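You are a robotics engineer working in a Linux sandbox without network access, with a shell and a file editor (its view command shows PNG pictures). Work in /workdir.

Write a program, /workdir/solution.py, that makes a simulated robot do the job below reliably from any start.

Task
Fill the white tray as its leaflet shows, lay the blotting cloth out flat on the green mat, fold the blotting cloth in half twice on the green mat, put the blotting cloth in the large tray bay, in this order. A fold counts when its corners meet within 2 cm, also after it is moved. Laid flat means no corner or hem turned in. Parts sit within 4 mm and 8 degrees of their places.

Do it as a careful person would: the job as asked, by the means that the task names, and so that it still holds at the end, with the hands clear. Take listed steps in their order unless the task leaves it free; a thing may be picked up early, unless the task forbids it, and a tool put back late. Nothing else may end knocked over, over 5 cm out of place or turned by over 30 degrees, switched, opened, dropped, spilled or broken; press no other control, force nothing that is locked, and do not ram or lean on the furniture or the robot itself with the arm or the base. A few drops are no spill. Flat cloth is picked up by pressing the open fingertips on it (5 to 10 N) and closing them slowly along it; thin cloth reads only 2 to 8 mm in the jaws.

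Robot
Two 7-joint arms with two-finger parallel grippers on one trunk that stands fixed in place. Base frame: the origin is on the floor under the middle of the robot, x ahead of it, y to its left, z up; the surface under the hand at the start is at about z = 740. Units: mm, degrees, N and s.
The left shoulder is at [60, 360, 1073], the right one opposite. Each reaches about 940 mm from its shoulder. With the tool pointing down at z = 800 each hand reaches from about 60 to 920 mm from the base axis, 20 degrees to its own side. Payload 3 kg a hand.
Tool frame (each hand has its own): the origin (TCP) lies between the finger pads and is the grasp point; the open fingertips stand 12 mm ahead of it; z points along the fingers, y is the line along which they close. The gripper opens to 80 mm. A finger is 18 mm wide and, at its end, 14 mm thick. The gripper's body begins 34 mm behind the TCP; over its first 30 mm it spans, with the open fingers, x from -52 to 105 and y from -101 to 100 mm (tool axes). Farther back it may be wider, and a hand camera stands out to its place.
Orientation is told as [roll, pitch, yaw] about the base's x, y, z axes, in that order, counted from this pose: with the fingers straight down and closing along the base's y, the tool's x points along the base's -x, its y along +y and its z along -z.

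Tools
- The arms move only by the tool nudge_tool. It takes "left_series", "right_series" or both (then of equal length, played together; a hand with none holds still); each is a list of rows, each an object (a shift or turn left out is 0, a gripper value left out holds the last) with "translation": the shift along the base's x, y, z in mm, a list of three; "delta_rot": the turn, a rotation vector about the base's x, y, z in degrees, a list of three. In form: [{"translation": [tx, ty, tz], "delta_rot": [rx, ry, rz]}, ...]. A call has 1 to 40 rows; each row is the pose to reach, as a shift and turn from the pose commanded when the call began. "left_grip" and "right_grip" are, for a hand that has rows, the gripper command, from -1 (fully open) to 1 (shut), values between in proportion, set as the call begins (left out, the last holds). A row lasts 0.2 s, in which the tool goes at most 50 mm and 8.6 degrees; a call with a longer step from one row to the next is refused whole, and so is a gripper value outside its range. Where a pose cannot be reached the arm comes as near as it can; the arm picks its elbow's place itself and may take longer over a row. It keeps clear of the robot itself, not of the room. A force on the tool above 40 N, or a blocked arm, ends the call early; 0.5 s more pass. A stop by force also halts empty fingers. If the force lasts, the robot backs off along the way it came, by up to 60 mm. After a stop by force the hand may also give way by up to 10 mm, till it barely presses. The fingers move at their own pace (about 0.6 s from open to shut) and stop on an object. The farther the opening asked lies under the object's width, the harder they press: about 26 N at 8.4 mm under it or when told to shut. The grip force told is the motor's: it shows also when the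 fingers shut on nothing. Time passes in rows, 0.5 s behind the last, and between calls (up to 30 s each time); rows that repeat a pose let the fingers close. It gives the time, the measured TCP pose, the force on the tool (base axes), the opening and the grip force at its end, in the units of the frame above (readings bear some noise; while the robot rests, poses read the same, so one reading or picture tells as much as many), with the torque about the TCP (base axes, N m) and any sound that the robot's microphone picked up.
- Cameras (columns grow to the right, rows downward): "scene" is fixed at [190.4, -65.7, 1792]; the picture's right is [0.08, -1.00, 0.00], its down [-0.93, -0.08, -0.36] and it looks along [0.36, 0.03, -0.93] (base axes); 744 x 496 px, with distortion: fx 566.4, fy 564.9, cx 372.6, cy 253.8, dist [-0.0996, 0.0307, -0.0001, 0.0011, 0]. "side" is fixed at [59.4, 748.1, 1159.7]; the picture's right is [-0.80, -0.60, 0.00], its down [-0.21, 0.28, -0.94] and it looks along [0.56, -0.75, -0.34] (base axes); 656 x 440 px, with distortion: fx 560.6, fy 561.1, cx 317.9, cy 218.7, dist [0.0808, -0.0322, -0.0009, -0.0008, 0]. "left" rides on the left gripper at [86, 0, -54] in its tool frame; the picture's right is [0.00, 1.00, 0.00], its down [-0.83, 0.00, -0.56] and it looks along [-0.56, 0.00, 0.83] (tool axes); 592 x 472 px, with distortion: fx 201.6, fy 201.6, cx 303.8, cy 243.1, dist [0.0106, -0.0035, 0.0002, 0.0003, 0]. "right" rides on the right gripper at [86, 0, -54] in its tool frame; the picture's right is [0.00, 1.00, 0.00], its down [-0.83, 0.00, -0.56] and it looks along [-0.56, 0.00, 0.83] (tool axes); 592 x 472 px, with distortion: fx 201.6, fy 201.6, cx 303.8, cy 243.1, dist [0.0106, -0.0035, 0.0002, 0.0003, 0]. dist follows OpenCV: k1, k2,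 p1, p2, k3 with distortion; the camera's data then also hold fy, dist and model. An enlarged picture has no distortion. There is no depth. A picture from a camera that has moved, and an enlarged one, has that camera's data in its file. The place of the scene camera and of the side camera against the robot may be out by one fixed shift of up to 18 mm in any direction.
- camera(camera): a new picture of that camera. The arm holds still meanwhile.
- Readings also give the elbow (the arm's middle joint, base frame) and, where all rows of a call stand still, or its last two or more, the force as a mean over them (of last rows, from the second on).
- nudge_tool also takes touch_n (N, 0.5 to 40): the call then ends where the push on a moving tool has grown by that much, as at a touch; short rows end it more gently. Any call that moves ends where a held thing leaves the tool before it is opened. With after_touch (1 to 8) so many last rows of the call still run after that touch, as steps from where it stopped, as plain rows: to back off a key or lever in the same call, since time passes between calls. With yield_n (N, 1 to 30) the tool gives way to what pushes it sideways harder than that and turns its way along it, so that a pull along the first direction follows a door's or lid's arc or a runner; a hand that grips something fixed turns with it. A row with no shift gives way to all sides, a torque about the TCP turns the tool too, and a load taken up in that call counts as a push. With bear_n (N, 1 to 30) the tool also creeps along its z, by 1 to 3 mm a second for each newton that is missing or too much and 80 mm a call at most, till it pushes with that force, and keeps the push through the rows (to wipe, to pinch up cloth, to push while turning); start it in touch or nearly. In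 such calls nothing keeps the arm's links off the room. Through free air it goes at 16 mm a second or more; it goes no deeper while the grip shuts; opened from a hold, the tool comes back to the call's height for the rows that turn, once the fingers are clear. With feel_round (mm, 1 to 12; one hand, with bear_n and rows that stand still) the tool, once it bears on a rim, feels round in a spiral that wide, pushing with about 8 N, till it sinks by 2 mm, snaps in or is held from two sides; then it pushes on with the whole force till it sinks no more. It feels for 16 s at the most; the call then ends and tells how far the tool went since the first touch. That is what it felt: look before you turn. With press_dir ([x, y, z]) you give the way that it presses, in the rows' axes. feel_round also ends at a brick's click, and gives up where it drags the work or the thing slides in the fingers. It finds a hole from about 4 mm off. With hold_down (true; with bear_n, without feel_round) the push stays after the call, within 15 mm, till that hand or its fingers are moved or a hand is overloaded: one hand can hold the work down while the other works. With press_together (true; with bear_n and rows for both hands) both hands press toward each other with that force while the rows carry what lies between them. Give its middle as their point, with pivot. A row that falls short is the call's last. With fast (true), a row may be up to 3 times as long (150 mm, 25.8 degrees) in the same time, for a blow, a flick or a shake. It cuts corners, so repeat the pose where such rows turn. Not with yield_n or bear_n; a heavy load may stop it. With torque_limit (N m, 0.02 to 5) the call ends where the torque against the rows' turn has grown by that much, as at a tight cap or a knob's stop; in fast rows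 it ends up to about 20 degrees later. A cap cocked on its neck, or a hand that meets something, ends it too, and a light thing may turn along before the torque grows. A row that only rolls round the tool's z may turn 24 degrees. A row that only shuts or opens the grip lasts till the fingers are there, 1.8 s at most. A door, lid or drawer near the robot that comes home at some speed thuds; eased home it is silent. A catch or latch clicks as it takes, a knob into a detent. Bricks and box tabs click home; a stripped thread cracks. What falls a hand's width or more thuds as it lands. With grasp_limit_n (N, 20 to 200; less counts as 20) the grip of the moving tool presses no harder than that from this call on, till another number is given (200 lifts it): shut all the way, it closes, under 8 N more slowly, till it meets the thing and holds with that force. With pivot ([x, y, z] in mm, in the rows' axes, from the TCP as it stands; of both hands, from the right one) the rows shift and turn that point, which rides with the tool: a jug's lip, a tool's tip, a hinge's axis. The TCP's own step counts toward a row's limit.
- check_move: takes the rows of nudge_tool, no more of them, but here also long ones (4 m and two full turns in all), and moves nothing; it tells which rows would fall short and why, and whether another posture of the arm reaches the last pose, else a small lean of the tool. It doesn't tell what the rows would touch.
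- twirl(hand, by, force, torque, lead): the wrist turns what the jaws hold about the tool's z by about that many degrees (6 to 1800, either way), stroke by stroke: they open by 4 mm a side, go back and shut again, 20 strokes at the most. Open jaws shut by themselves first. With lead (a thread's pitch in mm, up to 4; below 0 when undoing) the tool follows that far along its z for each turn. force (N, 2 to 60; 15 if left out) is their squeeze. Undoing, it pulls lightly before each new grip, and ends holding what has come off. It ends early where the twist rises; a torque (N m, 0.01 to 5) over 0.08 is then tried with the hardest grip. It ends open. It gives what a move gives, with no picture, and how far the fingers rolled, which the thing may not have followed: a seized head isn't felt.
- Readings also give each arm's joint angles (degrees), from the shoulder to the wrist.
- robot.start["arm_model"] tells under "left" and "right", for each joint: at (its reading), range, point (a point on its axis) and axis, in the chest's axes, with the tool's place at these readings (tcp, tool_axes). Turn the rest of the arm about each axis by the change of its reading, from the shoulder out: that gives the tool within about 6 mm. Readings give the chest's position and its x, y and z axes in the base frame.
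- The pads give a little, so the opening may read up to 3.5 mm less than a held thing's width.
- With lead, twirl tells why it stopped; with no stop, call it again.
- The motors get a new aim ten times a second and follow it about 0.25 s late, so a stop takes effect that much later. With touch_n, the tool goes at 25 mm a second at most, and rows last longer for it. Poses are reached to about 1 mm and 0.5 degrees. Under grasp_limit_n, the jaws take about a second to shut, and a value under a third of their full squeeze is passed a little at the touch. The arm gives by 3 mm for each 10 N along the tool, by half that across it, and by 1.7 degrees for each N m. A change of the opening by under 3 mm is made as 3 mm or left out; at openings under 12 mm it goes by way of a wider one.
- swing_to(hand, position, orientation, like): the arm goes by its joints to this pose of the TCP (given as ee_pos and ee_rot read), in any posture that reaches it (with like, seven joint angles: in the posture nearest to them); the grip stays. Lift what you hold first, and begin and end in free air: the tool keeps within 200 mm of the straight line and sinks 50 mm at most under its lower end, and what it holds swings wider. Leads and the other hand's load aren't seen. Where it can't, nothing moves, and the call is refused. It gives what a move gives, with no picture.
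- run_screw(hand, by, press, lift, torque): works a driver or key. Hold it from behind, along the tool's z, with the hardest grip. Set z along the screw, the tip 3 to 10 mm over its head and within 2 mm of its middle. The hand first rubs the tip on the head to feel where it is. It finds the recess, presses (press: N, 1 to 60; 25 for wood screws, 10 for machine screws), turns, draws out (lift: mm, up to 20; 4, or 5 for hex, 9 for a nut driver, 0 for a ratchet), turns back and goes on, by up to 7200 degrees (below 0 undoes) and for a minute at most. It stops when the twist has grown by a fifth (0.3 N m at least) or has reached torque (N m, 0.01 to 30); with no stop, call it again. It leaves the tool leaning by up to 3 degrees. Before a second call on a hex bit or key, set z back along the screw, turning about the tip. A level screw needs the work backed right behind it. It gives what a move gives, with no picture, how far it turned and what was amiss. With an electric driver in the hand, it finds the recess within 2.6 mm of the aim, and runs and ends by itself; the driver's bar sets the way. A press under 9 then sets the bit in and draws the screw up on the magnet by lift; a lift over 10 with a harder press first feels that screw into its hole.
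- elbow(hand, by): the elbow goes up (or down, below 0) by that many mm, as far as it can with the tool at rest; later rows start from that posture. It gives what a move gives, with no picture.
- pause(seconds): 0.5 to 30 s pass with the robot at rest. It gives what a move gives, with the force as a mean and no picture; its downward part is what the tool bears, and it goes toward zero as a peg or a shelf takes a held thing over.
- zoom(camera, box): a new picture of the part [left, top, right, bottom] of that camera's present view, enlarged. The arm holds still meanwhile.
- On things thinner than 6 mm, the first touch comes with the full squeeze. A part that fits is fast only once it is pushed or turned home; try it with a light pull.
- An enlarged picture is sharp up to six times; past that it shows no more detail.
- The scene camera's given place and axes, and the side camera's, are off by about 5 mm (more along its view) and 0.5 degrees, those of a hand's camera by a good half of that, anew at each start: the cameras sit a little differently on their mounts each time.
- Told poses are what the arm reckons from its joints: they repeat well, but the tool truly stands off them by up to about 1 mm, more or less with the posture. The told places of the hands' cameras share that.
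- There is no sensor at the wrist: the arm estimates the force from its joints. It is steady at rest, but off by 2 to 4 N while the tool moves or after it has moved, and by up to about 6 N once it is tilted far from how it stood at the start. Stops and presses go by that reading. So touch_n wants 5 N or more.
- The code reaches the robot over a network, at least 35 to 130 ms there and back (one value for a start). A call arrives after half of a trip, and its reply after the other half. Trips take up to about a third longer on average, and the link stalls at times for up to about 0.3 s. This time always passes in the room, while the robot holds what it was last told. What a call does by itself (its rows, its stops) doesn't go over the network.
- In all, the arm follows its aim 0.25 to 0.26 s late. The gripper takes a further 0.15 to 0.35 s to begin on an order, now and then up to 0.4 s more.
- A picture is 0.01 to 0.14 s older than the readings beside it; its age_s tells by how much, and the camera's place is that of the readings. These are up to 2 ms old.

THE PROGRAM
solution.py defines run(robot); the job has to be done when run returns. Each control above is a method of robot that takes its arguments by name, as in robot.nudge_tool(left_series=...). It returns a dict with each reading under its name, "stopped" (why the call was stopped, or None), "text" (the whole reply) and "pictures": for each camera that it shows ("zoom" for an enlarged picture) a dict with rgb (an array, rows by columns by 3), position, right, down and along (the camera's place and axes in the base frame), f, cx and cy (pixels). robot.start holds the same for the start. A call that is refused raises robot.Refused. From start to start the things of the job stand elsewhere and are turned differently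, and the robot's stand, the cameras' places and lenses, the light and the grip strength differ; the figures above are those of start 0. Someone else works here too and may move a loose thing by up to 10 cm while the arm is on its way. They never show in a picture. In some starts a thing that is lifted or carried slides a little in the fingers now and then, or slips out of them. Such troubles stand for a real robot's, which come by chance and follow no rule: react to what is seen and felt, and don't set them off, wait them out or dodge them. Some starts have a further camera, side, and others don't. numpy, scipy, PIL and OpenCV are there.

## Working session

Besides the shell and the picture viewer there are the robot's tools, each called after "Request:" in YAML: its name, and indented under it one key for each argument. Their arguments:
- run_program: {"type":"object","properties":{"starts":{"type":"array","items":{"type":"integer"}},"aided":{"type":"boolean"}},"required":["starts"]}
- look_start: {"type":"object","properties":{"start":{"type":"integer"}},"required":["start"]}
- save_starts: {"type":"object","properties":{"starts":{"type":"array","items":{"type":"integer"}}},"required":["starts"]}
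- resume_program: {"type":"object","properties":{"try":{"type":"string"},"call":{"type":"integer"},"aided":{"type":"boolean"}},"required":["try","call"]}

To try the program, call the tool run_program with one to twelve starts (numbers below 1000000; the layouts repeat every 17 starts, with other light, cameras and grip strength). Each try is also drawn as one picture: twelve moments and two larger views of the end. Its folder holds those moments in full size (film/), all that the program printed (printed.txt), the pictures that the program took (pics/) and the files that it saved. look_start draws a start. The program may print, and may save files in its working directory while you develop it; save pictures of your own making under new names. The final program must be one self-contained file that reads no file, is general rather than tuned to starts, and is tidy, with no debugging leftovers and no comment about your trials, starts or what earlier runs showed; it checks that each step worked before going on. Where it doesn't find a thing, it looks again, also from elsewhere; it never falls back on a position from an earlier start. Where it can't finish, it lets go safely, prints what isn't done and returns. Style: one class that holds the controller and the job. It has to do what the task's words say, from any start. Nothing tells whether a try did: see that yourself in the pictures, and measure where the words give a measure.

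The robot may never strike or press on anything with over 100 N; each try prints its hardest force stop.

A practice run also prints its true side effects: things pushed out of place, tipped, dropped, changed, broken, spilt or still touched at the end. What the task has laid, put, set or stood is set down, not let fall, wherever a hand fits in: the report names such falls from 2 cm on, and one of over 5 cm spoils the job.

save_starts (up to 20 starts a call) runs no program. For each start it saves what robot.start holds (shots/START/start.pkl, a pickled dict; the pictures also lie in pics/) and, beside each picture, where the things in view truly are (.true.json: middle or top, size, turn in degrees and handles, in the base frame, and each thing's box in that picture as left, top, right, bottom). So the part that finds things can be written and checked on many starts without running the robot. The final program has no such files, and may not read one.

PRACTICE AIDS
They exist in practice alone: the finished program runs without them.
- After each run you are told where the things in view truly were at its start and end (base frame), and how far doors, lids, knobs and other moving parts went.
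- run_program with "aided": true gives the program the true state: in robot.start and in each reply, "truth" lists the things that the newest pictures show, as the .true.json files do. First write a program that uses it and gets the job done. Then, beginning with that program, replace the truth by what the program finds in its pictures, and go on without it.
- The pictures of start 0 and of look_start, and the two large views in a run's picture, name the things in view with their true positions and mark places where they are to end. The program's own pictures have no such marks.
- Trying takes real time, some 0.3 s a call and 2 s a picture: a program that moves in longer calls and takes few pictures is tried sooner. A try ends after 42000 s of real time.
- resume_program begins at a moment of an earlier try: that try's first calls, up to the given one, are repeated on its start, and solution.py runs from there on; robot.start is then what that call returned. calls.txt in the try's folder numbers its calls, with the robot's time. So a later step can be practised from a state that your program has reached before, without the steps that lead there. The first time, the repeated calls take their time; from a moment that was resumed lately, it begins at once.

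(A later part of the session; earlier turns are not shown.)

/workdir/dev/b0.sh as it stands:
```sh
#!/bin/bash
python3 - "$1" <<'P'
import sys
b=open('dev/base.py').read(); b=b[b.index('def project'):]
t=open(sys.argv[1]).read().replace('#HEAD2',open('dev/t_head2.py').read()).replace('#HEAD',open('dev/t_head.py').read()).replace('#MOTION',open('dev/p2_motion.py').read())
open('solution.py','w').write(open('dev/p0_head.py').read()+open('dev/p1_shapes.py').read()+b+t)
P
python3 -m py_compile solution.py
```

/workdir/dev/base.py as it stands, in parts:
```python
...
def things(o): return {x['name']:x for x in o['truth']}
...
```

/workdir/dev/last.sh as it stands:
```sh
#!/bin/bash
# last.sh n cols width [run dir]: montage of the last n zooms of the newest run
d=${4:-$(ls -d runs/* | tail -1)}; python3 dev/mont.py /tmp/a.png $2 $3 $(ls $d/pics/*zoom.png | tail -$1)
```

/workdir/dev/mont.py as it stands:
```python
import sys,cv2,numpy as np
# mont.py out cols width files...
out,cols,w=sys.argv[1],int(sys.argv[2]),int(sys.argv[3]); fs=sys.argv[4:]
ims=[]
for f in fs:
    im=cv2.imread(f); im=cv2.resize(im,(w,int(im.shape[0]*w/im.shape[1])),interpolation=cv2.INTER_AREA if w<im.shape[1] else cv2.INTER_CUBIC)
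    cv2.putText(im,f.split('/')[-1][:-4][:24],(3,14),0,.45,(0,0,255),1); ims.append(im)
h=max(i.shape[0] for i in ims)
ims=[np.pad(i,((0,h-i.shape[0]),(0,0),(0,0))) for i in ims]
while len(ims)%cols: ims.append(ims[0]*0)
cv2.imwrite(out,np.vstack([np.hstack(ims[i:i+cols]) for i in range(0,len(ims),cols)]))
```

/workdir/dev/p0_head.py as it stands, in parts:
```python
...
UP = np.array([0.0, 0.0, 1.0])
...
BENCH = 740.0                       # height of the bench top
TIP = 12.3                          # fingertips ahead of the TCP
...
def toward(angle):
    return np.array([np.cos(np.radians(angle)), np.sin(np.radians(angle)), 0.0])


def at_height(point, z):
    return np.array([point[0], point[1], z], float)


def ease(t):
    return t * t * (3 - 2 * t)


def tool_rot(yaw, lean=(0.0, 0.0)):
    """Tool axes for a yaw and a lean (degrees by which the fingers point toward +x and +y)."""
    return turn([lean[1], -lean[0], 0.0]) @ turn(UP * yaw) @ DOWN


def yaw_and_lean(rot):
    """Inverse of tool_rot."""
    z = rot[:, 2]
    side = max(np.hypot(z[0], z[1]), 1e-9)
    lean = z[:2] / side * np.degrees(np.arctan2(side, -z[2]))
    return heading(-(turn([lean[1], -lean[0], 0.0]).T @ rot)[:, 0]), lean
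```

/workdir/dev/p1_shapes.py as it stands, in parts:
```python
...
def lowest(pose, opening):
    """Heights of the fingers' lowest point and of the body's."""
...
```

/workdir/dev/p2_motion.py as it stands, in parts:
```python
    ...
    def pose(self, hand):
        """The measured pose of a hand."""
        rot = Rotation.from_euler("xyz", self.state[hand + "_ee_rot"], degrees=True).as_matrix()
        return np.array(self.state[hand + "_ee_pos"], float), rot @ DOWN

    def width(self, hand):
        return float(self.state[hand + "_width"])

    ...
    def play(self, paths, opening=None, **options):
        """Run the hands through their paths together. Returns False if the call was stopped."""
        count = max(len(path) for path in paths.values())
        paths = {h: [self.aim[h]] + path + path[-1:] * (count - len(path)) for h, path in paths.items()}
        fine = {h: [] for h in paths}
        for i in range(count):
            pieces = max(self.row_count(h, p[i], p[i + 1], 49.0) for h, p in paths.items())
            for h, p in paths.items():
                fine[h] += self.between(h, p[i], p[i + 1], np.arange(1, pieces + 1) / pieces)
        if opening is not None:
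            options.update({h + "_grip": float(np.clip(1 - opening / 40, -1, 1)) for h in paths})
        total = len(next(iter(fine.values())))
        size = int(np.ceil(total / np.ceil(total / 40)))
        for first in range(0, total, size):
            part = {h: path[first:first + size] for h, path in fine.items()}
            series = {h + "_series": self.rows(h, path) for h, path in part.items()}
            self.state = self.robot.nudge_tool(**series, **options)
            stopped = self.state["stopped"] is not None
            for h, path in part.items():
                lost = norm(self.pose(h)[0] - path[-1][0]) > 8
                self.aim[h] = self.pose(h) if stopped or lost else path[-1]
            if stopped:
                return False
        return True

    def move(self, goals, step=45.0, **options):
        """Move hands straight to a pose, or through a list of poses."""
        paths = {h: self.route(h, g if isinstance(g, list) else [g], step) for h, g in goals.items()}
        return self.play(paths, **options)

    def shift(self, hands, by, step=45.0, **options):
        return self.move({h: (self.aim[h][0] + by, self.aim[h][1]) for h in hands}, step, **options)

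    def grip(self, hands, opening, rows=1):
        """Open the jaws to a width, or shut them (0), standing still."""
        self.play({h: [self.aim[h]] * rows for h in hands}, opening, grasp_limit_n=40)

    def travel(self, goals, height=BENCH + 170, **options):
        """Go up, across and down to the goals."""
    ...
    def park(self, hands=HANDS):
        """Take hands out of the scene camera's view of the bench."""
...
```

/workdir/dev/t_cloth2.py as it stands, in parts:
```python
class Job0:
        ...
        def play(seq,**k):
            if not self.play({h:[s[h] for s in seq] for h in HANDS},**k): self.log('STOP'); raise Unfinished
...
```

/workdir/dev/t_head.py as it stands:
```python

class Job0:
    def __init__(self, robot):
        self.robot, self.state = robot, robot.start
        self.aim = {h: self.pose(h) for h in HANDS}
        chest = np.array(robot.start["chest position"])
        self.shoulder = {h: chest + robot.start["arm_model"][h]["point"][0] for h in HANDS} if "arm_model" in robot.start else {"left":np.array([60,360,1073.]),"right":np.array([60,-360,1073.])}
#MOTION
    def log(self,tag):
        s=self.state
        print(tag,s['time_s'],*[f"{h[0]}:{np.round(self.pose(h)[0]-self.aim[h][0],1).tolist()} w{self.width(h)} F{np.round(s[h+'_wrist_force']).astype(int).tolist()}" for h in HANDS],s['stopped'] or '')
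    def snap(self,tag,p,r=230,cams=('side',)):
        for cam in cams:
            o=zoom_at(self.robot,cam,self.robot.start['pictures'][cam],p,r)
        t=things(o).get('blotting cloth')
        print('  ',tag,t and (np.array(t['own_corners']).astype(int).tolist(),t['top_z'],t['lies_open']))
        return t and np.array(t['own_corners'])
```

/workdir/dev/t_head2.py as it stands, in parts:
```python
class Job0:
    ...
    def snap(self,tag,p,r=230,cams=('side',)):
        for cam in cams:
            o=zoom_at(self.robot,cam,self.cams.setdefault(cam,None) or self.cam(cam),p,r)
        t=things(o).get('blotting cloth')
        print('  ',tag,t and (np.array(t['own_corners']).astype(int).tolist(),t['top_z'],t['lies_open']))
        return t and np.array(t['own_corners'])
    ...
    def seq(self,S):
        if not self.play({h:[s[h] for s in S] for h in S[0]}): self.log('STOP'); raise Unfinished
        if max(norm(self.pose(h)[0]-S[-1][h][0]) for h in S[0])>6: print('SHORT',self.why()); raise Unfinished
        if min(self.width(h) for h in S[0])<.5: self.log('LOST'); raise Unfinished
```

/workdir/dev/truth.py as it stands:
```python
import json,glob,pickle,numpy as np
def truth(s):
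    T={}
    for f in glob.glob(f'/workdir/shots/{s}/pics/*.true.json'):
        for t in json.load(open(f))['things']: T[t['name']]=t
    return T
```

View /tmp/a.png

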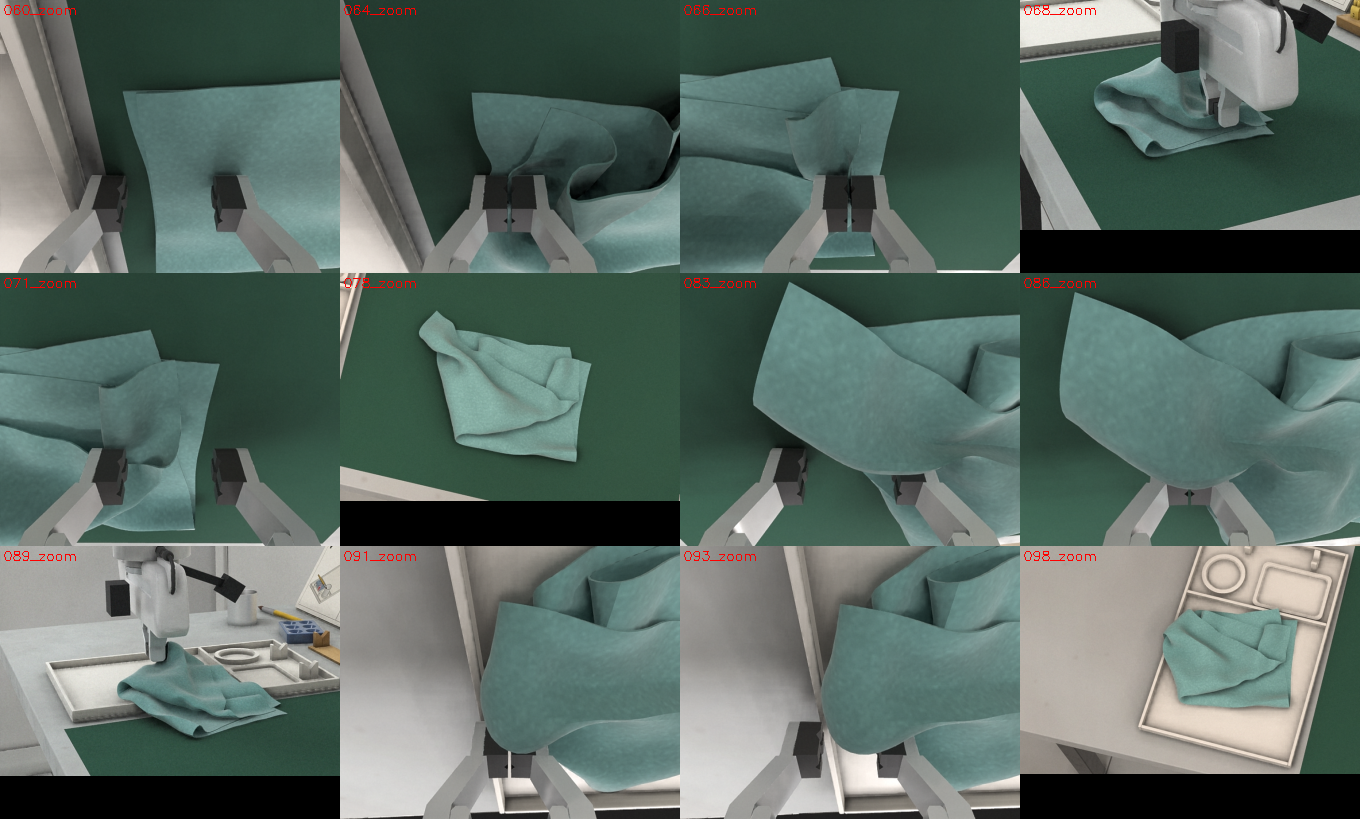

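```bash
cd /workdir
cat > dev/t_cal.py <<'E'
#HEAD2
    def probe(self,tag,p,w,tilt,layers,depths=(1.5,3,6)):
        h='right'; rot=tool_rot(180,np.array([0,tilt])); z=BENCH+layers-lowest((p*0,rot),w)[0]
        self.move({h:(at_height(p,z+8),rot)},20,opening=w); o=[]
        for d in depths:
            self.move({h:(at_height(p,z-d),rot)},3); self.play({h:[self.aim[h]]*2}); P,R=self.pose(h)
            o.append('z%.2f t%.2f F%.0f T%.2f'%(P[2]-BENCH,yaw_and_lean(R)[1][1],self.state[h+'_wrist_force'][2],self.state[h+'_ft_torque'][0]))
        print(tag,w,tilt,' | '.join(o)); self.move({h:(at_height(p,z+14),rot)},20)
    def run(self):
        h='right'; m=np.array([620,-330,740.]); self.travel({h:(m+UP*40,tool_rot(180))},opening=46)
        for t in (0,2,4,8,16,-4): self.probe('mat',m,46,t,0)
        self.probe('two',np.array([510,-330,740.]),46,0,2,(1.5,3,6,9))
        for t in (0,1.5,3,4.5): self.probe('step',np.array([505,-428,740.]),46,t,2 if t<2 else 0,(1.5,3,6,9))
        self.robot.zoom(camera=h,box=[224,270,384,390])
        self.move({h:(m+UP*120,tool_rot(110))}); self.snap('tips',m+UP*115,45,('side',))
def run(robot):
    try: Job0(robot).run()
    except Unfinished: pass
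E
bash dev/b0.sh dev/t_cal.py
```

```text
(no output)
```

Request:
resume_program:
  try: "013_start10"
  call: 40
  aided: true

```text
start 10: the program ran to its end; ended at 197 s after 103 calls; force stops 0; side effects: none; picture: runs/024_start10/film.png
truly, at the start (base frame, mm): build-up tray middle [529.0, -44.0, 752.0], turned 89.0 degrees; welled mixing plate middle [750.0, 101.0, 747.0], turned -105.0 degrees; rinsing cup middle [703.0, 217.0, 765.0], turned 73.0 degrees; build-up brush middle [779.0, 215.0, 744.0], turned 101.0 degrees; blotting cloth middle [522.0, 196.0, 742.0], its own corners [[376.0, 233.0, 741.0], [398.0, 106.0, 741.0], [655.0, 98.0, 741.0], [606.0, 127.0, 752.0]], 59% lying open; green mat top [555.0, -355.0, 740.0], turned -90.0 degrees; large tray bay top [475.0, -43.0, 744.0], turned 89.0 degrees; premolar section middle [800.0, -203.0, 762.0], turned -90.0 degrees; premolar die middle [800.0, -244.0, 760.0], turned -90.0 degrees; wooden brush rest middle [745.0, -23.0, 752.0], turned -90.0 degrees; incisor section middle [801.0, -286.0, 763.0], turned -90.0 degrees; molar die middle [800.0, -328.0, 760.0], turned -90.0 degrees
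truly, at the end (base frame, mm): build-up tray middle [529.0, -44.0, 752.0], turned 89.0 degrees; welled mixing plate middle [750.0, 101.0, 747.0], turned -105.0 degrees; rinsing cup middle [703.0, 217.0, 765.0], turned 73.0 degrees; build-up brush middle [779.0, 215.0, 744.0], turned 101.0 degrees; blotting cloth middle [490.0, -310.0, 742.0], its own corners [[551.0, -172.0, 742.0], [551.0, -167.0, 741.0], [554.0, -447.0, 741.0], [557.0, -442.0, 742.0]], 50% lying open; green mat top [555.0, -355.0, 740.0], turned -90.0 degrees; large tray bay top [475.0, -43.0, 744.0], turned 89.0 degrees; molar die middle [800.0, -328.0, 760.0], turned -90.0 degrees; incisor section middle [801.0, -286.0, 763.0], turned -90.0 degrees; premolar die middle [800.0, -244.0, 760.0], turned -90.0 degrees; premolar section middle [800.0, -203.0, 762.0], turned -90.0 degrees; canine section middle [845.0, -328.0, 763.0], turned -90.0 degrees; single molar section middle [845.0, -286.0, 762.0], turned -90.0 degrees; canine die middle [845.0, -244.0, 760.0], turned -90.0 degrees; die rack middle [845.0, -265.0, 753.0], turned -90.0 degrees; double molar section middle [845.0, -202.0, 762.0], turned -90.0 degrees
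mat 46 0 z12.50 t0.00 F3 T0.26 | z12.50 t0.00 F7 T0.27 | z12.50 t0.00 F14 T0.25
mat 46 2 z13.40 t1.70 F3 T-0.13 | z13.30 t1.40 F7 T-0.27 | z13.10 t1.20 F11 T-0.38
mat 46 4 z14.70 t3.70 F4 T0.00 | z14.50 t3.40 F8 T-0.13 | z14.40 t3.20 F12 T-0.28
mat 46 8 z17.00 t7.50 F3 T-0.01 | z16.90 t7.40 F5 T-0.08 | z16.60 t7.00 F12 T-0.32
mat 46 16 z22.10 t15.80 F3 T-0.03 | z22.00 t15.70 F6 T-0.13 | z21.70 t15.30 F12 T-0.36
mat 46 -4 z15.00 t-3.90 F4 T0.11 | z14.80 t-3.60 F8 T0.25 | z14.60 t-3.40 F13 T0.45
two 46 0 z13.80 t-0.20 F4 T0.00 | z13.70 t-0.10 F7 T0.02 | z13.60 t-0.10 F14 T0.07 | z13.80 t-0.00 F22 T0.11
step 46 0 z13.90 t0.10 F3 T0.03 | z13.70 t0.20 F6 T0.06 | z13.30 t0.50 F13 T0.24 | z13.20 t0.80 F21 T0.47
step 46 1.5 z14.10 t1.40 F1 T0.17 | z13.30 t1.40 F4 T0.08 | z13.20 t1.30 F12 T0.02 | z13.10 t1.20 F20 T0.03
step 46 3 z14.10 t2.80 F3 T0.16 | z13.90 t2.50 F8 T-0.03 | z13.70 t2.20 F14 T-0.22 | z13.60 t1.70 F21 T-0.46
step 46 4.5 z15.10 t4.40 F3 T-0.03 | z14.90 t4.10 F7 T-0.16 | z14.70 t3.70 F12 T-0.33 | z14.60 t3.30 F19 T-0.60
   tips ([[551, -172, 742], [551, -167, 741], [554, -447, 741], [557, -442, 742]], 754.0, 0.5)
```

```bash
cd /workdir; bash dev/last.sh 2 2 600
```

```text
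(no output)
```

View /tmp/a.png

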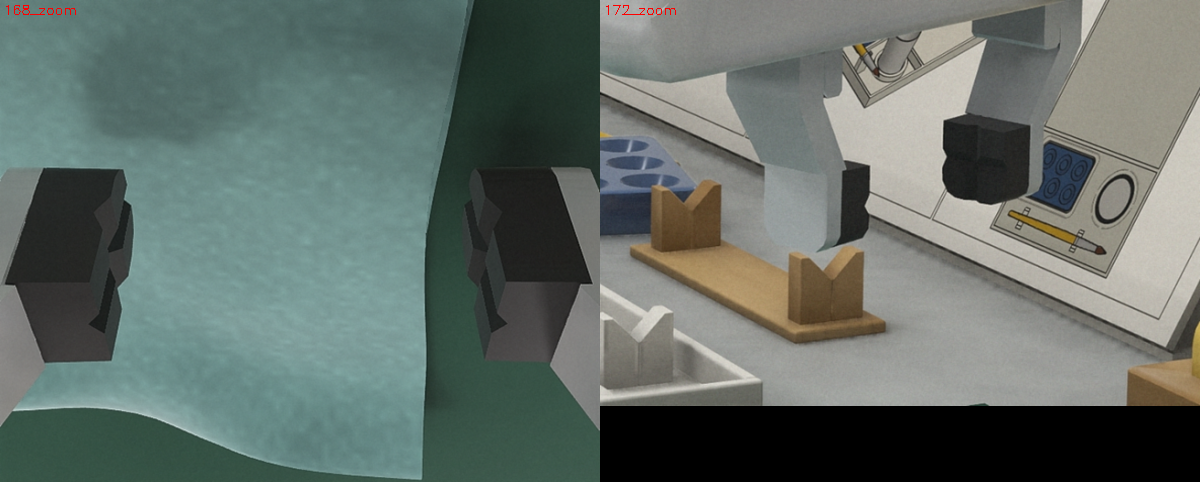

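```bash
cd /workdir
cat > dev/t_butt.py <<'E'
#HEAD2
    def view(self,h): self.robot.zoom(camera=h,box=[184,180,424,380])
    def butt(self,h,edge,inward,yaw,w,tilt,press,off=3):
        rot=tool_rot(yaw,inward[:2]*tilt)
        p=edge+inward*(w/2-off); z=BENCH+TIP+.9
        self.move({h:(at_height(p,z+16),rot)},opening=w)
        self.move({h:(at_height(p,z-press),rot)},5); a=self.aim[h][0]; s=self.state
        o='F%.0f tilt %.1f z%.1f'%(s[h+'_wrist_force'][2],yaw_and_lean(self.pose(h)[1])[1]@inward[:2],self.pose(h)[0][2]-BENCH)
        self.play({h:[(a+inward*(w/2-2)*k,rot) for k in (0.1,.45,.8,1,1,1)]},0,grasp_limit_n=40); self.grip([h],0,1); print(o,'w',self.width(h)); self.view(h)
    def run(self):
        C=np.array(things(self.robot.start)['blotting cloth']['own_corners'],float); h='right'; z=BENCH+TIP
        t=toward(90); n=toward(0); self.travel({h:(at_height(C[2],z+50),tool_rot(180))},opening=46)
        for d,w,tilt,press,off in ((45,46,1.3,8,3),(45,46,1.3,8,10),(35,40,1.4,8,3),(55,56,1.1,8,6),(45,46,1.0,4,4),(45,46,0,8,4)):
            R=(C[2]+C[3])/2; e=R+t*((min(C[2],C[3],key=lambda c:c@t)-R)@t)-n*d
            self.butt(h,e,t,180,w,tilt,press,off); a=at_height(self.aim[h][0],z+8); rot=tool_rot(180)
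            self.move({h:(a+UP*40+t*10,rot)},12); T=things(self.robot.zoom(camera='side',box=[200,250,400,390]))['blotting cloth']; print('   lifted',[c[2] for c in T['own_corners'][2:]])
            self.move({h:(a-t*12,rot)},12); self.grip([h],30,2); self.move({h:(at_height(a-t*70,z+5),rot)},10); self.shift([h],UP*30)
            C=np.array(things(self.robot.camera(camera='side'))['blotting cloth']['own_corners'],float); print('   back',C[2:].tolist())
def run(robot):
    try: Job0(robot).run()
    except Unfinished: pass
E
bash dev/b0.sh dev/t_butt.py
```

```text
(no output)
```

Request:
resume_program:
  try: "013_start10"
  call: 40
  aided: true

```text
start 10: the program ran to its end; ended at 174 s after 73 calls; force stops 1, the hardest at 40 N; side effects: none; picture: runs/025_start10/film.png
truly, at the start (base frame, mm): build-up tray middle [529.0, -44.0, 752.0], turned 89.0 degrees; welled mixing plate middle [750.0, 101.0, 747.0], turned -105.0 degrees; rinsing cup middle [703.0, 217.0, 765.0], turned 73.0 degrees; build-up brush middle [779.0, 215.0, 744.0], turned 101.0 degrees; blotting cloth middle [522.0, 196.0, 742.0], its own corners [[376.0, 233.0, 741.0], [398.0, 106.0, 741.0], [655.0, 98.0, 741.0], [606.0, 127.0, 752.0]], 59% lying open; green mat top [555.0, -355.0, 740.0], turned -90.0 degrees; large tray bay top [475.0, -43.0, 744.0], turned 89.0 degrees; premolar section middle [800.0, -203.0, 762.0], turned -90.0 degrees; premolar die middle [800.0, -244.0, 760.0], turned -90.0 degrees; wooden brush rest middle [745.0, -23.0, 752.0], turned -90.0 degrees; incisor section middle [801.0, -286.0, 763.0], turned -90.0 degrees; molar die middle [800.0, -328.0, 760.0], turned -90.0 degrees
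truly, at the end (base frame, mm): build-up tray middle [529.0, -44.0, 752.0], turned 89.0 degrees; welled mixing plate middle [750.0, 101.0, 747.0], turned -105.0 degrees; rinsing cup middle [703.0, 217.0, 765.0], turned 73.0 degrees; build-up brush middle [779.0, 215.0, 744.0], turned 101.0 degrees; blotting cloth middle [502.0, -510.0, 743.0], its own corners [[583.0, -387.0, 742.0], [574.0, -369.0, 741.0], [543.0, -640.0, 741.0], [552.0, -638.0, 743.0]], 49% lying open; green mat top [555.0, -355.0, 740.0], turned -90.0 degrees; large tray bay top [475.0, -43.0, 744.0], turned 89.0 degrees; ball nut middle [635.0, -593.0, 752.0], turned -90.0 degrees; ball nut middle [635.0, -727.0, 752.0], turned -90.0 degrees; joint cover middle [702.0, -593.0, 747.0], turned -90.0 degrees; upper articulator frame middle [697.0, -660.0, 745.0], turned -90.0 degrees; joint cover middle [702.0, -727.0, 747.0], turned -90.0 degrees; articulator crossbar middle [820.0, -655.0, 745.0], turned -90.0 degrees; lower articulator frame middle [727.0, -840.0, 791.0], turned -90.0 degrees; numbered cast base middle [840.0, -460.0, 757.0], turned -90.0 degrees; lower mounting plate middle [645.0, -975.0, 747.0], turned -90.0 degrees
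F22 tilt 1.2 z13.2 w 2.9
   lifted [778.0, 790.0]
   back [[555.0, -454.0, 741.0], [553.0, -477.0, 742.0]]
F19 tilt 1.3 z13.1 w 2.9
   lifted [786.0, 789.0]
   back [[557.0, -494.0, 741.0], [554.0, -515.0, 741.0]]
F20 tilt 1.4 z13.0 w 2.5
   lifted [779.0, 795.0]
   back [[559.0, -528.0, 741.0], [554.0, -553.0, 741.0]]
F20 tilt 1.0 z13.2 w 5.4
   lifted [786.0, 801.0]
   back [[549.0, -588.0, 741.0], [554.0, -589.0, 741.0]]
F6 tilt 1.2 z13.1 w 2.9
   lifted [789.0, 811.0]
   back [[552.0, -591.0, 741.0], [555.0, -598.0, 742.0]]
F20 tilt 0.5 z13.2 w 3.6
   lifted [782.0, 791.0]
   back [[543.0, -640.0, 741.0], [552.0, -638.0, 743.0]]
```

```bash
cd /workdir
python3 dev/mont.py /tmp/a.png 3 380 $(ls runs/025_start10/pics/*zoom.png | tail -12 | awk 'NR%2==1'); grep -n -i "stop" runs/025_start10/calls.txt | head
```

```text
(no output)
```

View /tmp/a.png

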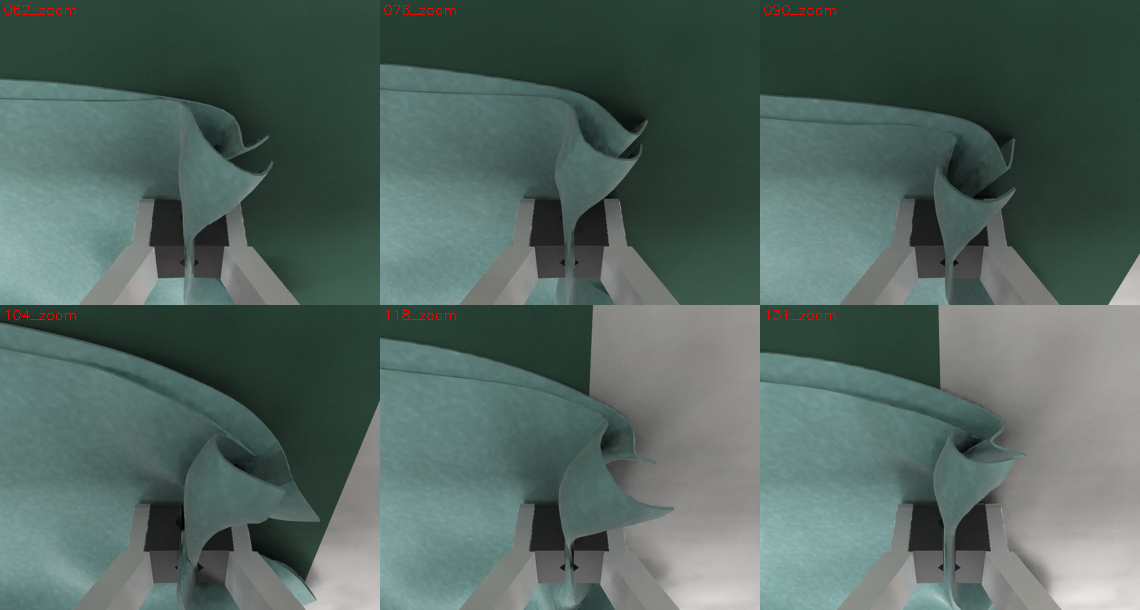

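```bash
cd /workdir; python3 - <<'E'
s=open('dev/t_butt.py').read()
a=s.index("        t=toward(90); n=toward(0)"); b=s.index("def run(robot)")
s=s[:a]+'''        t=toward(90); w=54; e=np.array([508,-166,740.]); ctr=np.array([480,6,744.]); self.travel({h:(at_height(e,z+50),tool_rot(180))},opening=w)
        self.butt(h,e,-t,180,w,1.9,8,4); a=self.aim[h][0]
        t2=toward(85); end=at_height(ctr+t2*(67-42)+toward(-5)*24,z+16); a=at_height(a,z+8)
        S=[{h:(a+k*(end-a)+UP*30*min(1,k*4,(1-k)*3.5),tool_rot(180-5*k))} for k in ease(np.arange(1,25)/24)]
        self.seq(S[:12]); self.snap('mid',self.aim[h][0]-t*50,130,('side',)); self.seq(S[12:]); self.view(h); self.snap('held',ctr,110,('side',))
        self.grip([h],60,4); self.view(h)
        self.shift([h],UP*60,15); self.park()
        C=self.snap('moved',ctr,150,('scene',))
'''+s[b:]
open('dev/t_pack.py','w').write(s)
E
bash dev/b0.sh dev/t_pack.py
```

```text
(no output)
```

Request:
resume_program:
  try: "019_start10"
  call: 64
  aided: true

```text
start 10: the program ran to its end; ended at 132 s after 7 calls; force stops 0; side effects: bu cloth is still touched; picture: runs/026_start10/film.png
truly, at the start (base frame, mm): build-up tray middle [529.0, -44.0, 752.0], turned 89.0 degrees; welled mixing plate middle [750.0, 101.0, 747.0], turned -105.0 degrees; rinsing cup middle [703.0, 217.0, 765.0], turned 73.0 degrees; build-up brush middle [779.0, 215.0, 744.0], turned 101.0 degrees; blotting cloth middle [522.0, 196.0, 742.0], its own corners [[376.0, 233.0, 741.0], [398.0, 106.0, 741.0], [655.0, 98.0, 741.0], [606.0, 127.0, 752.0]], 59% lying open; green mat top [555.0, -355.0, 740.0], turned -90.0 degrees; large tray bay top [475.0, -43.0, 744.0], turned 89.0 degrees; premolar section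 middle [800.0, -203.0, 762.0], turned -90.0 degrees; premolar die middle [800.0, -244.0, 760.0], turned -90.0 degrees; wooden brush rest middle [745.0, -23.0, 752.0], turned -90.0 degrees; incisor section middle [801.0, -286.0, 763.0], turned -90.0 degrees; molar die middle [800.0, -328.0, 760.0], turned -90.0 degrees
truly, at the end (base frame, mm): build-up tray middle [534.0, 1.0, 752.0], turned 85.0 degrees; welled mixing plate middle [750.0, 101.0, 747.0], turned -105.0 degrees; rinsing cup middle [703.0, 217.0, 765.0], turned 73.0 degrees; build-up brush middle [779.0, 215.0, 744.0], turned 101.0 degrees; blotting cloth middle [488.0, -127.0, 760.0], its own corners [[547.0, -82.0, 782.0], [563.0, -109.0, 745.0], [539.0, -103.0, 816.0], [539.0, -74.0, 793.0]], 24% lying open; green mat top [555.0, -355.0, 740.0], turned -90.0 degrees; large tray bay top [480.0, 6.0, 744.0], turned 85.0 degrees; wooden brush rest middle [745.0, -23.0, 752.0], turned -90.0 degrees; premolar section middle [800.0, -203.0, 762.0], turned -90.0 degrees; premolar die middle [800.0, -244.0, 760.0], turned -90.0 degrees; incisor section middle [801.0, -286.0, 763.0], turned -90.0 degrees; double molar section middle [845.0, -202.0, 762.0], turned -90.0 degrees; canine die middle [845.0, -244.0, 760.0], turned -90.0 degrees; molar die middle [800.0, -328.0, 760.0], turned -90.0 degrees; die rack middle [845.0, -265.0, 753.0], turned -90.0 degrees; single molar section middle [845.0, -286.0, 762.0], turned -90.0 degrees
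F20 tilt 1.7 z13.5 w 3.2
SHORT []
```

```bash
cd /workdir; tail -8 runs/026_start10/calls.txt; ls runs/026_start10 runs/026_start10/film; python3 dev/mont.py /tmp/a.png 3 420 $(ls runs/026_start10/pics/*zoom.png | tail -1) $(ls runs/026_start10/film/* | tail -2)
```

```text
64 119.2 s zoom
65 123.6 s nudge_tool
66 124.5 s nudge_tool
67 126.1 s nudge_tool
68 128.4 s nudge_tool
69 129.2 s nudge_tool
70 129.3 s zoom
71 132.4 s nudge_tool
runs/026_start10:
calls.txt
film
film.png
pics
printed.txt
solution.py

runs/026_start10/film:
00_119s.png
01_119s.png
02_119s.png
03_126s.png
04_126s.png
05_126s.png
06_126s.png
07_126s.png
08_126s.png
09_132s.png
10_132s.png
11_132s.png
```

View /tmp/a.png

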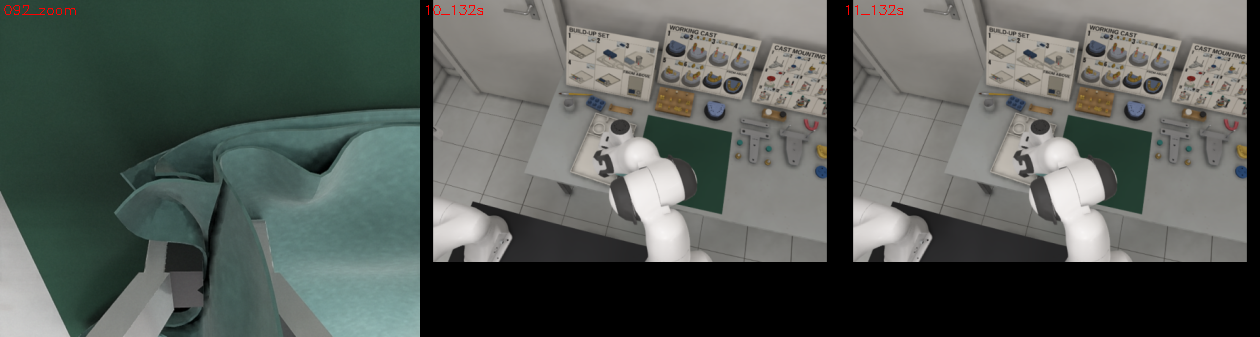

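```bash
cd /workdir; sed -i 's/lost = norm(self.pose(h)\[0\] - path\[-1\]\[0\]) > 8/lost = norm(self.pose(h)[0] - path[-1][0]) > 14/' dev/p2_motion.py; bash dev/b0.sh dev/t_pack.py
```

```text
(no output)
```

Request:
resume_program:
  try: "019_start10"
  call: 64
  aided: true

```text
start 10: the program ran to its end; ended at 144 s after 18 calls; force stops 0; side effects: none; picture: runs/027_start10/film.png
truly, at the start (base frame, mm): build-up tray middle [529.0, -44.0, 752.0], turned 89.0 degrees; welled mixing plate middle [750.0, 101.0, 747.0], turned -105.0 degrees; rinsing cup middle [703.0, 217.0, 765.0], turned 73.0 degrees; build-up brush middle [779.0, 215.0, 744.0], turned 101.0 degrees; blotting cloth middle [522.0, 196.0, 742.0], its own corners [[376.0, 233.0, 741.0], [398.0, 106.0, 741.0], [655.0, 98.0, 741.0], [606.0, 127.0, 752.0]], 59% lying open; green mat top [555.0, -355.0, 740.0], turned -90.0 degrees; large tray bay top [475.0, -43.0, 744.0], turned 89.0 degrees; premolar section middle [800.0, -203.0, 762.0], turned -90.0 degrees; premolar die middle [800.0, -244.0, 760.0], turned -90.0 degrees; wooden brush rest middle [745.0, -23.0, 752.0], turned -90.0 degrees; incisor section middle [801.0, -286.0, 763.0], turned -90.0 degrees; molar die middle [800.0, -328.0, 760.0], turned -90.0 degrees
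truly, at the end (base frame, mm): build-up tray middle [534.0, 1.0, 752.0], turned 85.0 degrees; welled mixing plate middle [750.0, 101.0, 747.0], turned -105.0 degrees; rinsing cup middle [703.0, 217.0, 765.0], turned 73.0 degrees; build-up brush middle [779.0, 215.0, 744.0], turned 101.0 degrees; blotting cloth middle [486.0, -17.0, 752.0], its own corners [[545.0, 59.0, 745.0], [548.0, -130.0, 741.0], [548.0, 68.0, 752.0], [552.0, 68.0, 749.0]], 33% lying open; green mat top [555.0, -355.0, 740.0], turned -90.0 degrees; large tray bay top [480.0, 6.0, 744.0], turned 85.0 degrees
F21 tilt 1.8 z13.5 w 3.2
   mid ([[546, -82, 791], [574, -138, 743], [527, -118, 822], [538, -73, 802]], 822.0, 0.25)
   held ([[547, 37, 763], [548, -129, 742], [525, 2, 796], [538, 47, 777]], 797.0, 0.28)
   moved ([[545, 59, 745], [548, -130, 741], [548, 68, 752], [552, 68, 749]], 774.0, 0.33)
```

```bash
cd /workdir
python3 - <<'E'
s=open('dev/t_butt.py').read()
a=s.index("        t=toward(90); n=toward(0)"); b=s.index("def run(robot)")
s=s[:a]+'''        n=toward(0); w=46; e=np.array([418,-236,740.]); ctr=np.array([480,6,744.]); self.travel({h:(at_height(e,z+50),tool_rot(90))},opening=w)
        self.butt(h,e,n,90,w,2,5,5); rot=tool_rot(90); a=self.aim[h][0]; hang=105
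        self.seq([{h:(at_height(a+n*60*k*k,z+6+k*(hang+45)),rot)} for k in ease(np.arange(1,13)/12)])
        self.snap('up',self.aim[h][0]-UP*70,130,('side',)); t=toward(-5)
        end=ctr-t*(hang-67); rot=tool_rot(85)
        def P(s,zz): return {h:(at_height(end+t*s,z+4+zz),rot)}
        a=self.aim[h][0]; b=P(hang+25,hang+30)[h][0]
        self.seq([{h:(a+k*(b-a),rot)} for k in ease(np.arange(1,13)/12)]+[P(hang+25,hang+30)]*2)
        self.seq([P((hang+25)*(1-k),12+(hang+18)*(1-k)) for k in np.arange(1,17)/16]); self.view(h); self.snap('held',ctr,110,('side',))
        self.grip([h],50,4); self.view(h)
        self.shift([h],UP*60,15); self.park()
        C=self.snap('moved',ctr,150,('scene',))
'''+s[b:]
open('dev/t_pack.py','w').write(s)
E
bash dev/b0.sh dev/t_pack.py; python3 - <<'E'
import sys; sys.path.insert(0,'dev')
from truth import truth
for s in range(17):
    T=truth(s); t=T['build-up tray']; b=T['large tray bay']; m=T['green mat']; c=T['blotting cloth']['own_corners']
    print(s,'tray',[round(v) for v in t['centre'][:2]],round(t['yaw']),'bay',[round(v) for v in b['top'][:2]],'mat',[round(v) for v in m['top'][:2]],'c1',[round(v) for v in c[1][:2]],'c2',[round(v) for v in c[2][:2]])
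E
```

```text
0 tray [523, 42] 110 bay [472, 24] mat [555, -255] c1 [398, 206] c2 [655, 198]
1 tray [572, -49] -157 bay [593, -99] mat [605, -305] c1 [450, 156] c2 [707, 168]
2 tray [582, -47] 15 bay [568, 5] mat [605, -305] c1 [448, 156] c2 [705, 148]
3 tray [418, -139] 174 bay [413, -193] mat [455, -355] c1 [279, 105] c2 [535, 93]
4 tray [592, 47] -88 bay [646, 49] mat [605, -255] c1 [449, 201] c2 [706, 215]
5 tray [523, -11] 85 bay [470, -6] mat [555, -255] c1 [398, 206] c2 [655, 198]
6 tray [590, 57] -89 bay [644, 58] mat [605, -205] c1 [448, 271] c2 [704, 251]
7 tray [591, -134] -156 bay [614, -183] mat [605, -355] c1 [431, 101] c2 [688, 95]
8 tray [520, 41] -91 bay [574, 40] mat [555, -255] c1 [378, 204] c2 [635, 204]
9 tray [577, -73] -14 bay [591, -20] mat [605, -305] c1 [428, 179] c2 [682, 142]
10 tray [529, -44] 89 bay [475, -43] mat [555, -355] c1 [398, 106] c2 [655, 98]
11 tray [600, 23] -5 bay [605, 77] mat [605, -255] c1 [448, 206] c2 [705, 199]
12 tray [508, 62] 163 bay [492, 10] mat [555, -205] c1 [371, 277] c2 [625, 253]
13 tray [472, 48] 28 bay [447, 95] mat [505, -205] c1 [354, 270] c2 [610, 251]
14 tray [515, -18] -90 bay [569, -18] mat [555, -355] c1 [417, 114] c2 [672, 116]
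15 tray [574, -115] 2 bay [572, -61] mat [555, -405] c1 [377, 74] c2 [633, 59]
16 tray [527, 12] 91 bay [473, 11] mat [555, -205] c1 [411, 271] c2 [668, 263]
```

Request:
resume_program:
  try: "019_start10"
  call: 64
  aided: true

```text
start 10: the program ran to its end; ended at 146 s after 19 calls; force stops 0; side effects: none; picture: runs/028_start10/film.png
truly, at the start (base frame, mm): build-up tray middle [529.0, -44.0, 752.0], turned 89.0 degrees; welled mixing plate middle [750.0, 101.0, 747.0], turned -105.0 degrees; rinsing cup middle [703.0, 217.0, 765.0], turned 73.0 degrees; build-up brush middle [779.0, 215.0, 744.0], turned 101.0 degrees; blotting cloth middle [522.0, 196.0, 742.0], its own corners [[376.0, 233.0, 741.0], [398.0, 106.0, 741.0], [655.0, 98.0, 741.0], [606.0, 127.0, 752.0]], 59% lying open; green mat top [555.0, -355.0, 740.0], turned -90.0 degrees; large tray bay top [475.0, -43.0, 744.0], turned 89.0 degrees; premolar section middle [800.0, -203.0, 762.0], turned -90.0 degrees; premolar die middle [800.0, -244.0, 760.0], turned -90.0 degrees; wooden brush rest middle [745.0, -23.0, 752.0], turned -90.0 degrees; incisor section middle [801.0, -286.0, 763.0], turned -90.0 degrees; molar die middle [800.0, -328.0, 760.0], turned -90.0 degrees
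truly, at the end (base frame, mm): build-up tray middle [534.0, 1.0, 752.0], turned 85.0 degrees; welled mixing plate middle [750.0, 101.0, 747.0], turned -105.0 degrees; rinsing cup middle [703.0, 217.0, 765.0], turned 73.0 degrees; build-up brush middle [779.0, 215.0, 744.0], turned 101.0 degrees; blotting cloth middle [477.0, 7.0, 751.0], its own corners [[532.0, 64.0, 745.0], [559.0, 44.0, 745.0], [545.0, 65.0, 761.0], [528.0, 73.0, 759.0]], 27% lying open; green mat top [555.0, -355.0, 740.0], turned -90.0 degrees; large tray bay top [480.0, 6.0, 744.0], turned 85.0 degrees
F16 tilt 2.0 z13.5 w 2.9
   up ([[512, -179, 805], [523, -190, 771], [527, -178, 806], [516, -164, 801]], 925.0, 0.11)
   held ([[532, 64, 745], [559, 44, 745], [543, 65, 764], [526, 73, 760]], 785.0, 0.25)
   moved ([[532, 64, 745], [559, 44, 745], [545, 65, 761], [528, 73, 759]], 775.0, 0.27)
```

```bash
cd /workdir; bash dev/last.sh 6 3 400
```

```text
(no output)
```

View /tmp/a.png

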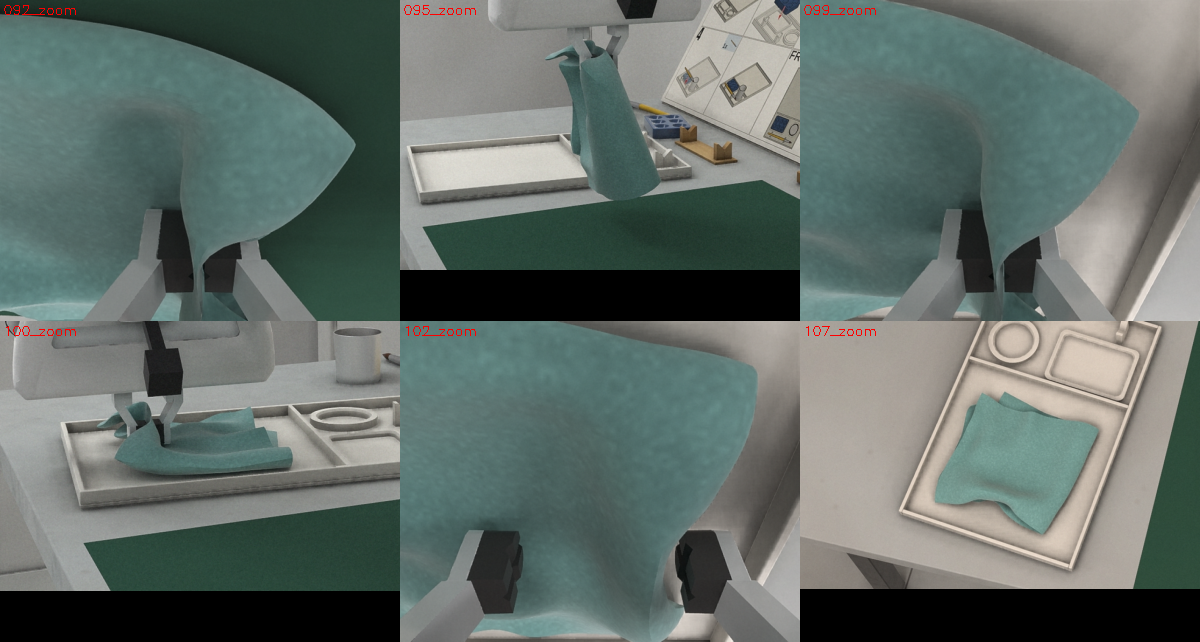

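```bash
cd /workdir
cat > dev/t_butt.py <<'E'
#HEAD2
    def view(self,h): self.robot.zoom(camera=h,box=[184,180,424,380])
    def butt(self,h,edge,inward,yaw,w,tilt,press,off=3,slow=7,look=0):
        rot=tool_rot(yaw,inward[:2]*tilt)
        p=edge+inward*(w/2-off); z=BENCH+TIP+1.1
        self.move({h:(at_height(p,z+18),rot)},opening=w); self.grip([h],w,1)
        self.move({h:(at_height(p,z-press),rot)},5); a=self.aim[h][0]; s=self.state
        o='F%.0f tilt %.1f z%.1f'%(s[h+'_wrist_force'][2],yaw_and_lean(self.pose(h)[1])[1]@inward[:2],self.pose(h)[0][2]-BENCH)
        for i in range(1,slow+1):
            rot=tool_rot(yaw,inward[:2]*tilt*(w+14.5)/(w-4*i+14.5))
            self.play({h:[(a+inward*2*i,rot)]*1},w-4*i,grasp_limit_n=40)
            if look and i in(2,4,6): self.view(h)
        self.play({h:[(a+inward*(2*slow+(w/2-2-2*slow)*k),rot) for k in (0.2,.8,1,1)]},0,grasp_limit_n=40); self.grip([h],0,1); print(o,'w',self.width(h)); self.view(h)
    def corners(self): return np.array(things(self.robot.zoom(camera='side',box=[200,250,400,390]))['blotting cloth']['own_corners'],float)
    def run(self):
        C=np.array(things(self.robot.start)['blotting cloth']['own_corners'],float); h='right'; z=BENCH+TIP
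        t=toward(90); n=toward(0); self.travel({h:(at_height(C[2],z+50),tool_rot(180))},opening=46)
        for i,(d,w,tilt,press,off) in enumerate(((40,54,1.7,8,4),(40,54,1.7,4,4),(30,48,1.8,8,4),(50,54,1.2,8,4))):
            e=np.array([C[:,0].mean()-d,C[:,1].max(),740])
            self.butt(h,e,-t,180,w,tilt,press,off,look=i==0); a=at_height(self.aim[h][0],z+10); rot=tool_rot(180)
            self.move({h:(a+UP*40-t*10,rot)},12); print('   lifted',self.corners()[:,2].tolist())
            self.move({h:(a,rot)},12); self.grip([h],60,3); self.shift([h],UP*40)
            C=self.corners(); print('   back',C.astype(int).tolist())
def run(robot):
    try: Job0(robot).run()
    except Unfinished: pass
E
bash dev/b0.sh dev/t_butt.py
```

```text
(no output)
```

Request:
resume_program:
  try: "019_start10"
  call: 64
  aided: true

```text
start 10: the program ran to its end; ended at 214 s after 80 calls; force stops 0; side effects: none; picture: runs/029_start10/film.png
truly, at the start (base frame, mm): build-up tray middle [529.0, -44.0, 752.0], turned 89.0 degrees; welled mixing plate middle [750.0, 101.0, 747.0], turned -105.0 degrees; rinsing cup middle [703.0, 217.0, 765.0], turned 73.0 degrees; build-up brush middle [779.0, 215.0, 744.0], turned 101.0 degrees; blotting cloth middle [522.0, 196.0, 742.0], its own corners [[376.0, 233.0, 741.0], [398.0, 106.0, 741.0], [655.0, 98.0, 741.0], [606.0, 127.0, 752.0]], 59% lying open; green mat top [555.0, -355.0, 740.0], turned -90.0 degrees; large tray bay top [475.0, -43.0, 744.0], turned 89.0 degrees; premolar section middle [800.0, -203.0, 762.0], turned -90.0 degrees; premolar die middle [800.0, -244.0, 760.0], turned -90.0 degrees; wooden brush rest middle [745.0, -23.0, 752.0], turned -90.0 degrees; incisor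 section middle [801.0, -286.0, 763.0], turned -90.0 degrees; molar die middle [800.0, -328.0, 760.0], turned -90.0 degrees
truly, at the end (base frame, mm): build-up tray middle [534.0, 1.0, 752.0], turned 85.0 degrees; welled mixing plate middle [750.0, 101.0, 747.0], turned -105.0 degrees; rinsing cup middle [703.0, 217.0, 765.0], turned 73.0 degrees; build-up brush middle [779.0, 215.0, 744.0], turned 101.0 degrees; blotting cloth middle [488.0, -253.0, 746.0], its own corners [[542.0, -207.0, 744.0], [554.0, -207.0, 742.0], [544.0, -183.0, 741.0], [549.0, -186.0, 741.0]], 25% lying open; green mat top [555.0, -355.0, 740.0], turned -90.0 degrees; large tray bay top [480.0, 6.0, 744.0], turned 85.0 degrees; premolar die middle [800.0, -244.0, 760.0], turned -90.0 degrees; premolar section middle [800.0, -203.0, 762.0], turned -90.0 degrees; incisor section middle [801.0, -286.0, 763.0], turned -90.0 degrees; molar die middle [800.0, -328.0, 760.0], turned -90.0 degrees; wooden brush rest middle [745.0, -23.0, 752.0], turned -90.0 degrees; canine die middle [845.0, -244.0, 760.0], turned -90.0 degrees; double molar section middle [845.0, -202.0, 762.0], turned -90.0 degrees; die rack middle [845.0, -265.0, 753.0], turned -90.0 degrees; single molar section middle [845.0, -286.0, 762.0], turned -90.0 degrees
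F21 tilt 1.7 z13.7 w 7.9
   lifted [798.0, 743.0, 834.0, 809.0]
   back [[547, -180, 741], [550, -189, 741], [547, -164, 747], [552, -167, 742]]
F14 tilt 1.8 z13.6 w 5.8
   lifted [796.0, 741.0, 826.0, 811.0]
   back [[542, -182, 749], [549, -198, 741], [549, -179, 762], [553, -179, 756]]
F24 tilt 2.1 z13.7 w 6.5
   lifted [796.0, 741.0, 828.0, 804.0]
   back [[549, -200, 745], [551, -198, 741], [550, -178, 748], [553, -180, 741]]
F22 tilt 1.7 z13.3 w 4.0
   lifted [803.0, 742.0, 826.0, 810.0]
   back [[542, -207, 744], [554, -207, 742], [544, -183, 741], [549, -186, 741]]
```

```bash
cd /workdir; python3 dev/mont.py /tmp/a.png 3 420 $(ls runs/029_start10/pics/*zoom.png | tail -15 | head -6)
```

```text
(no output)
```

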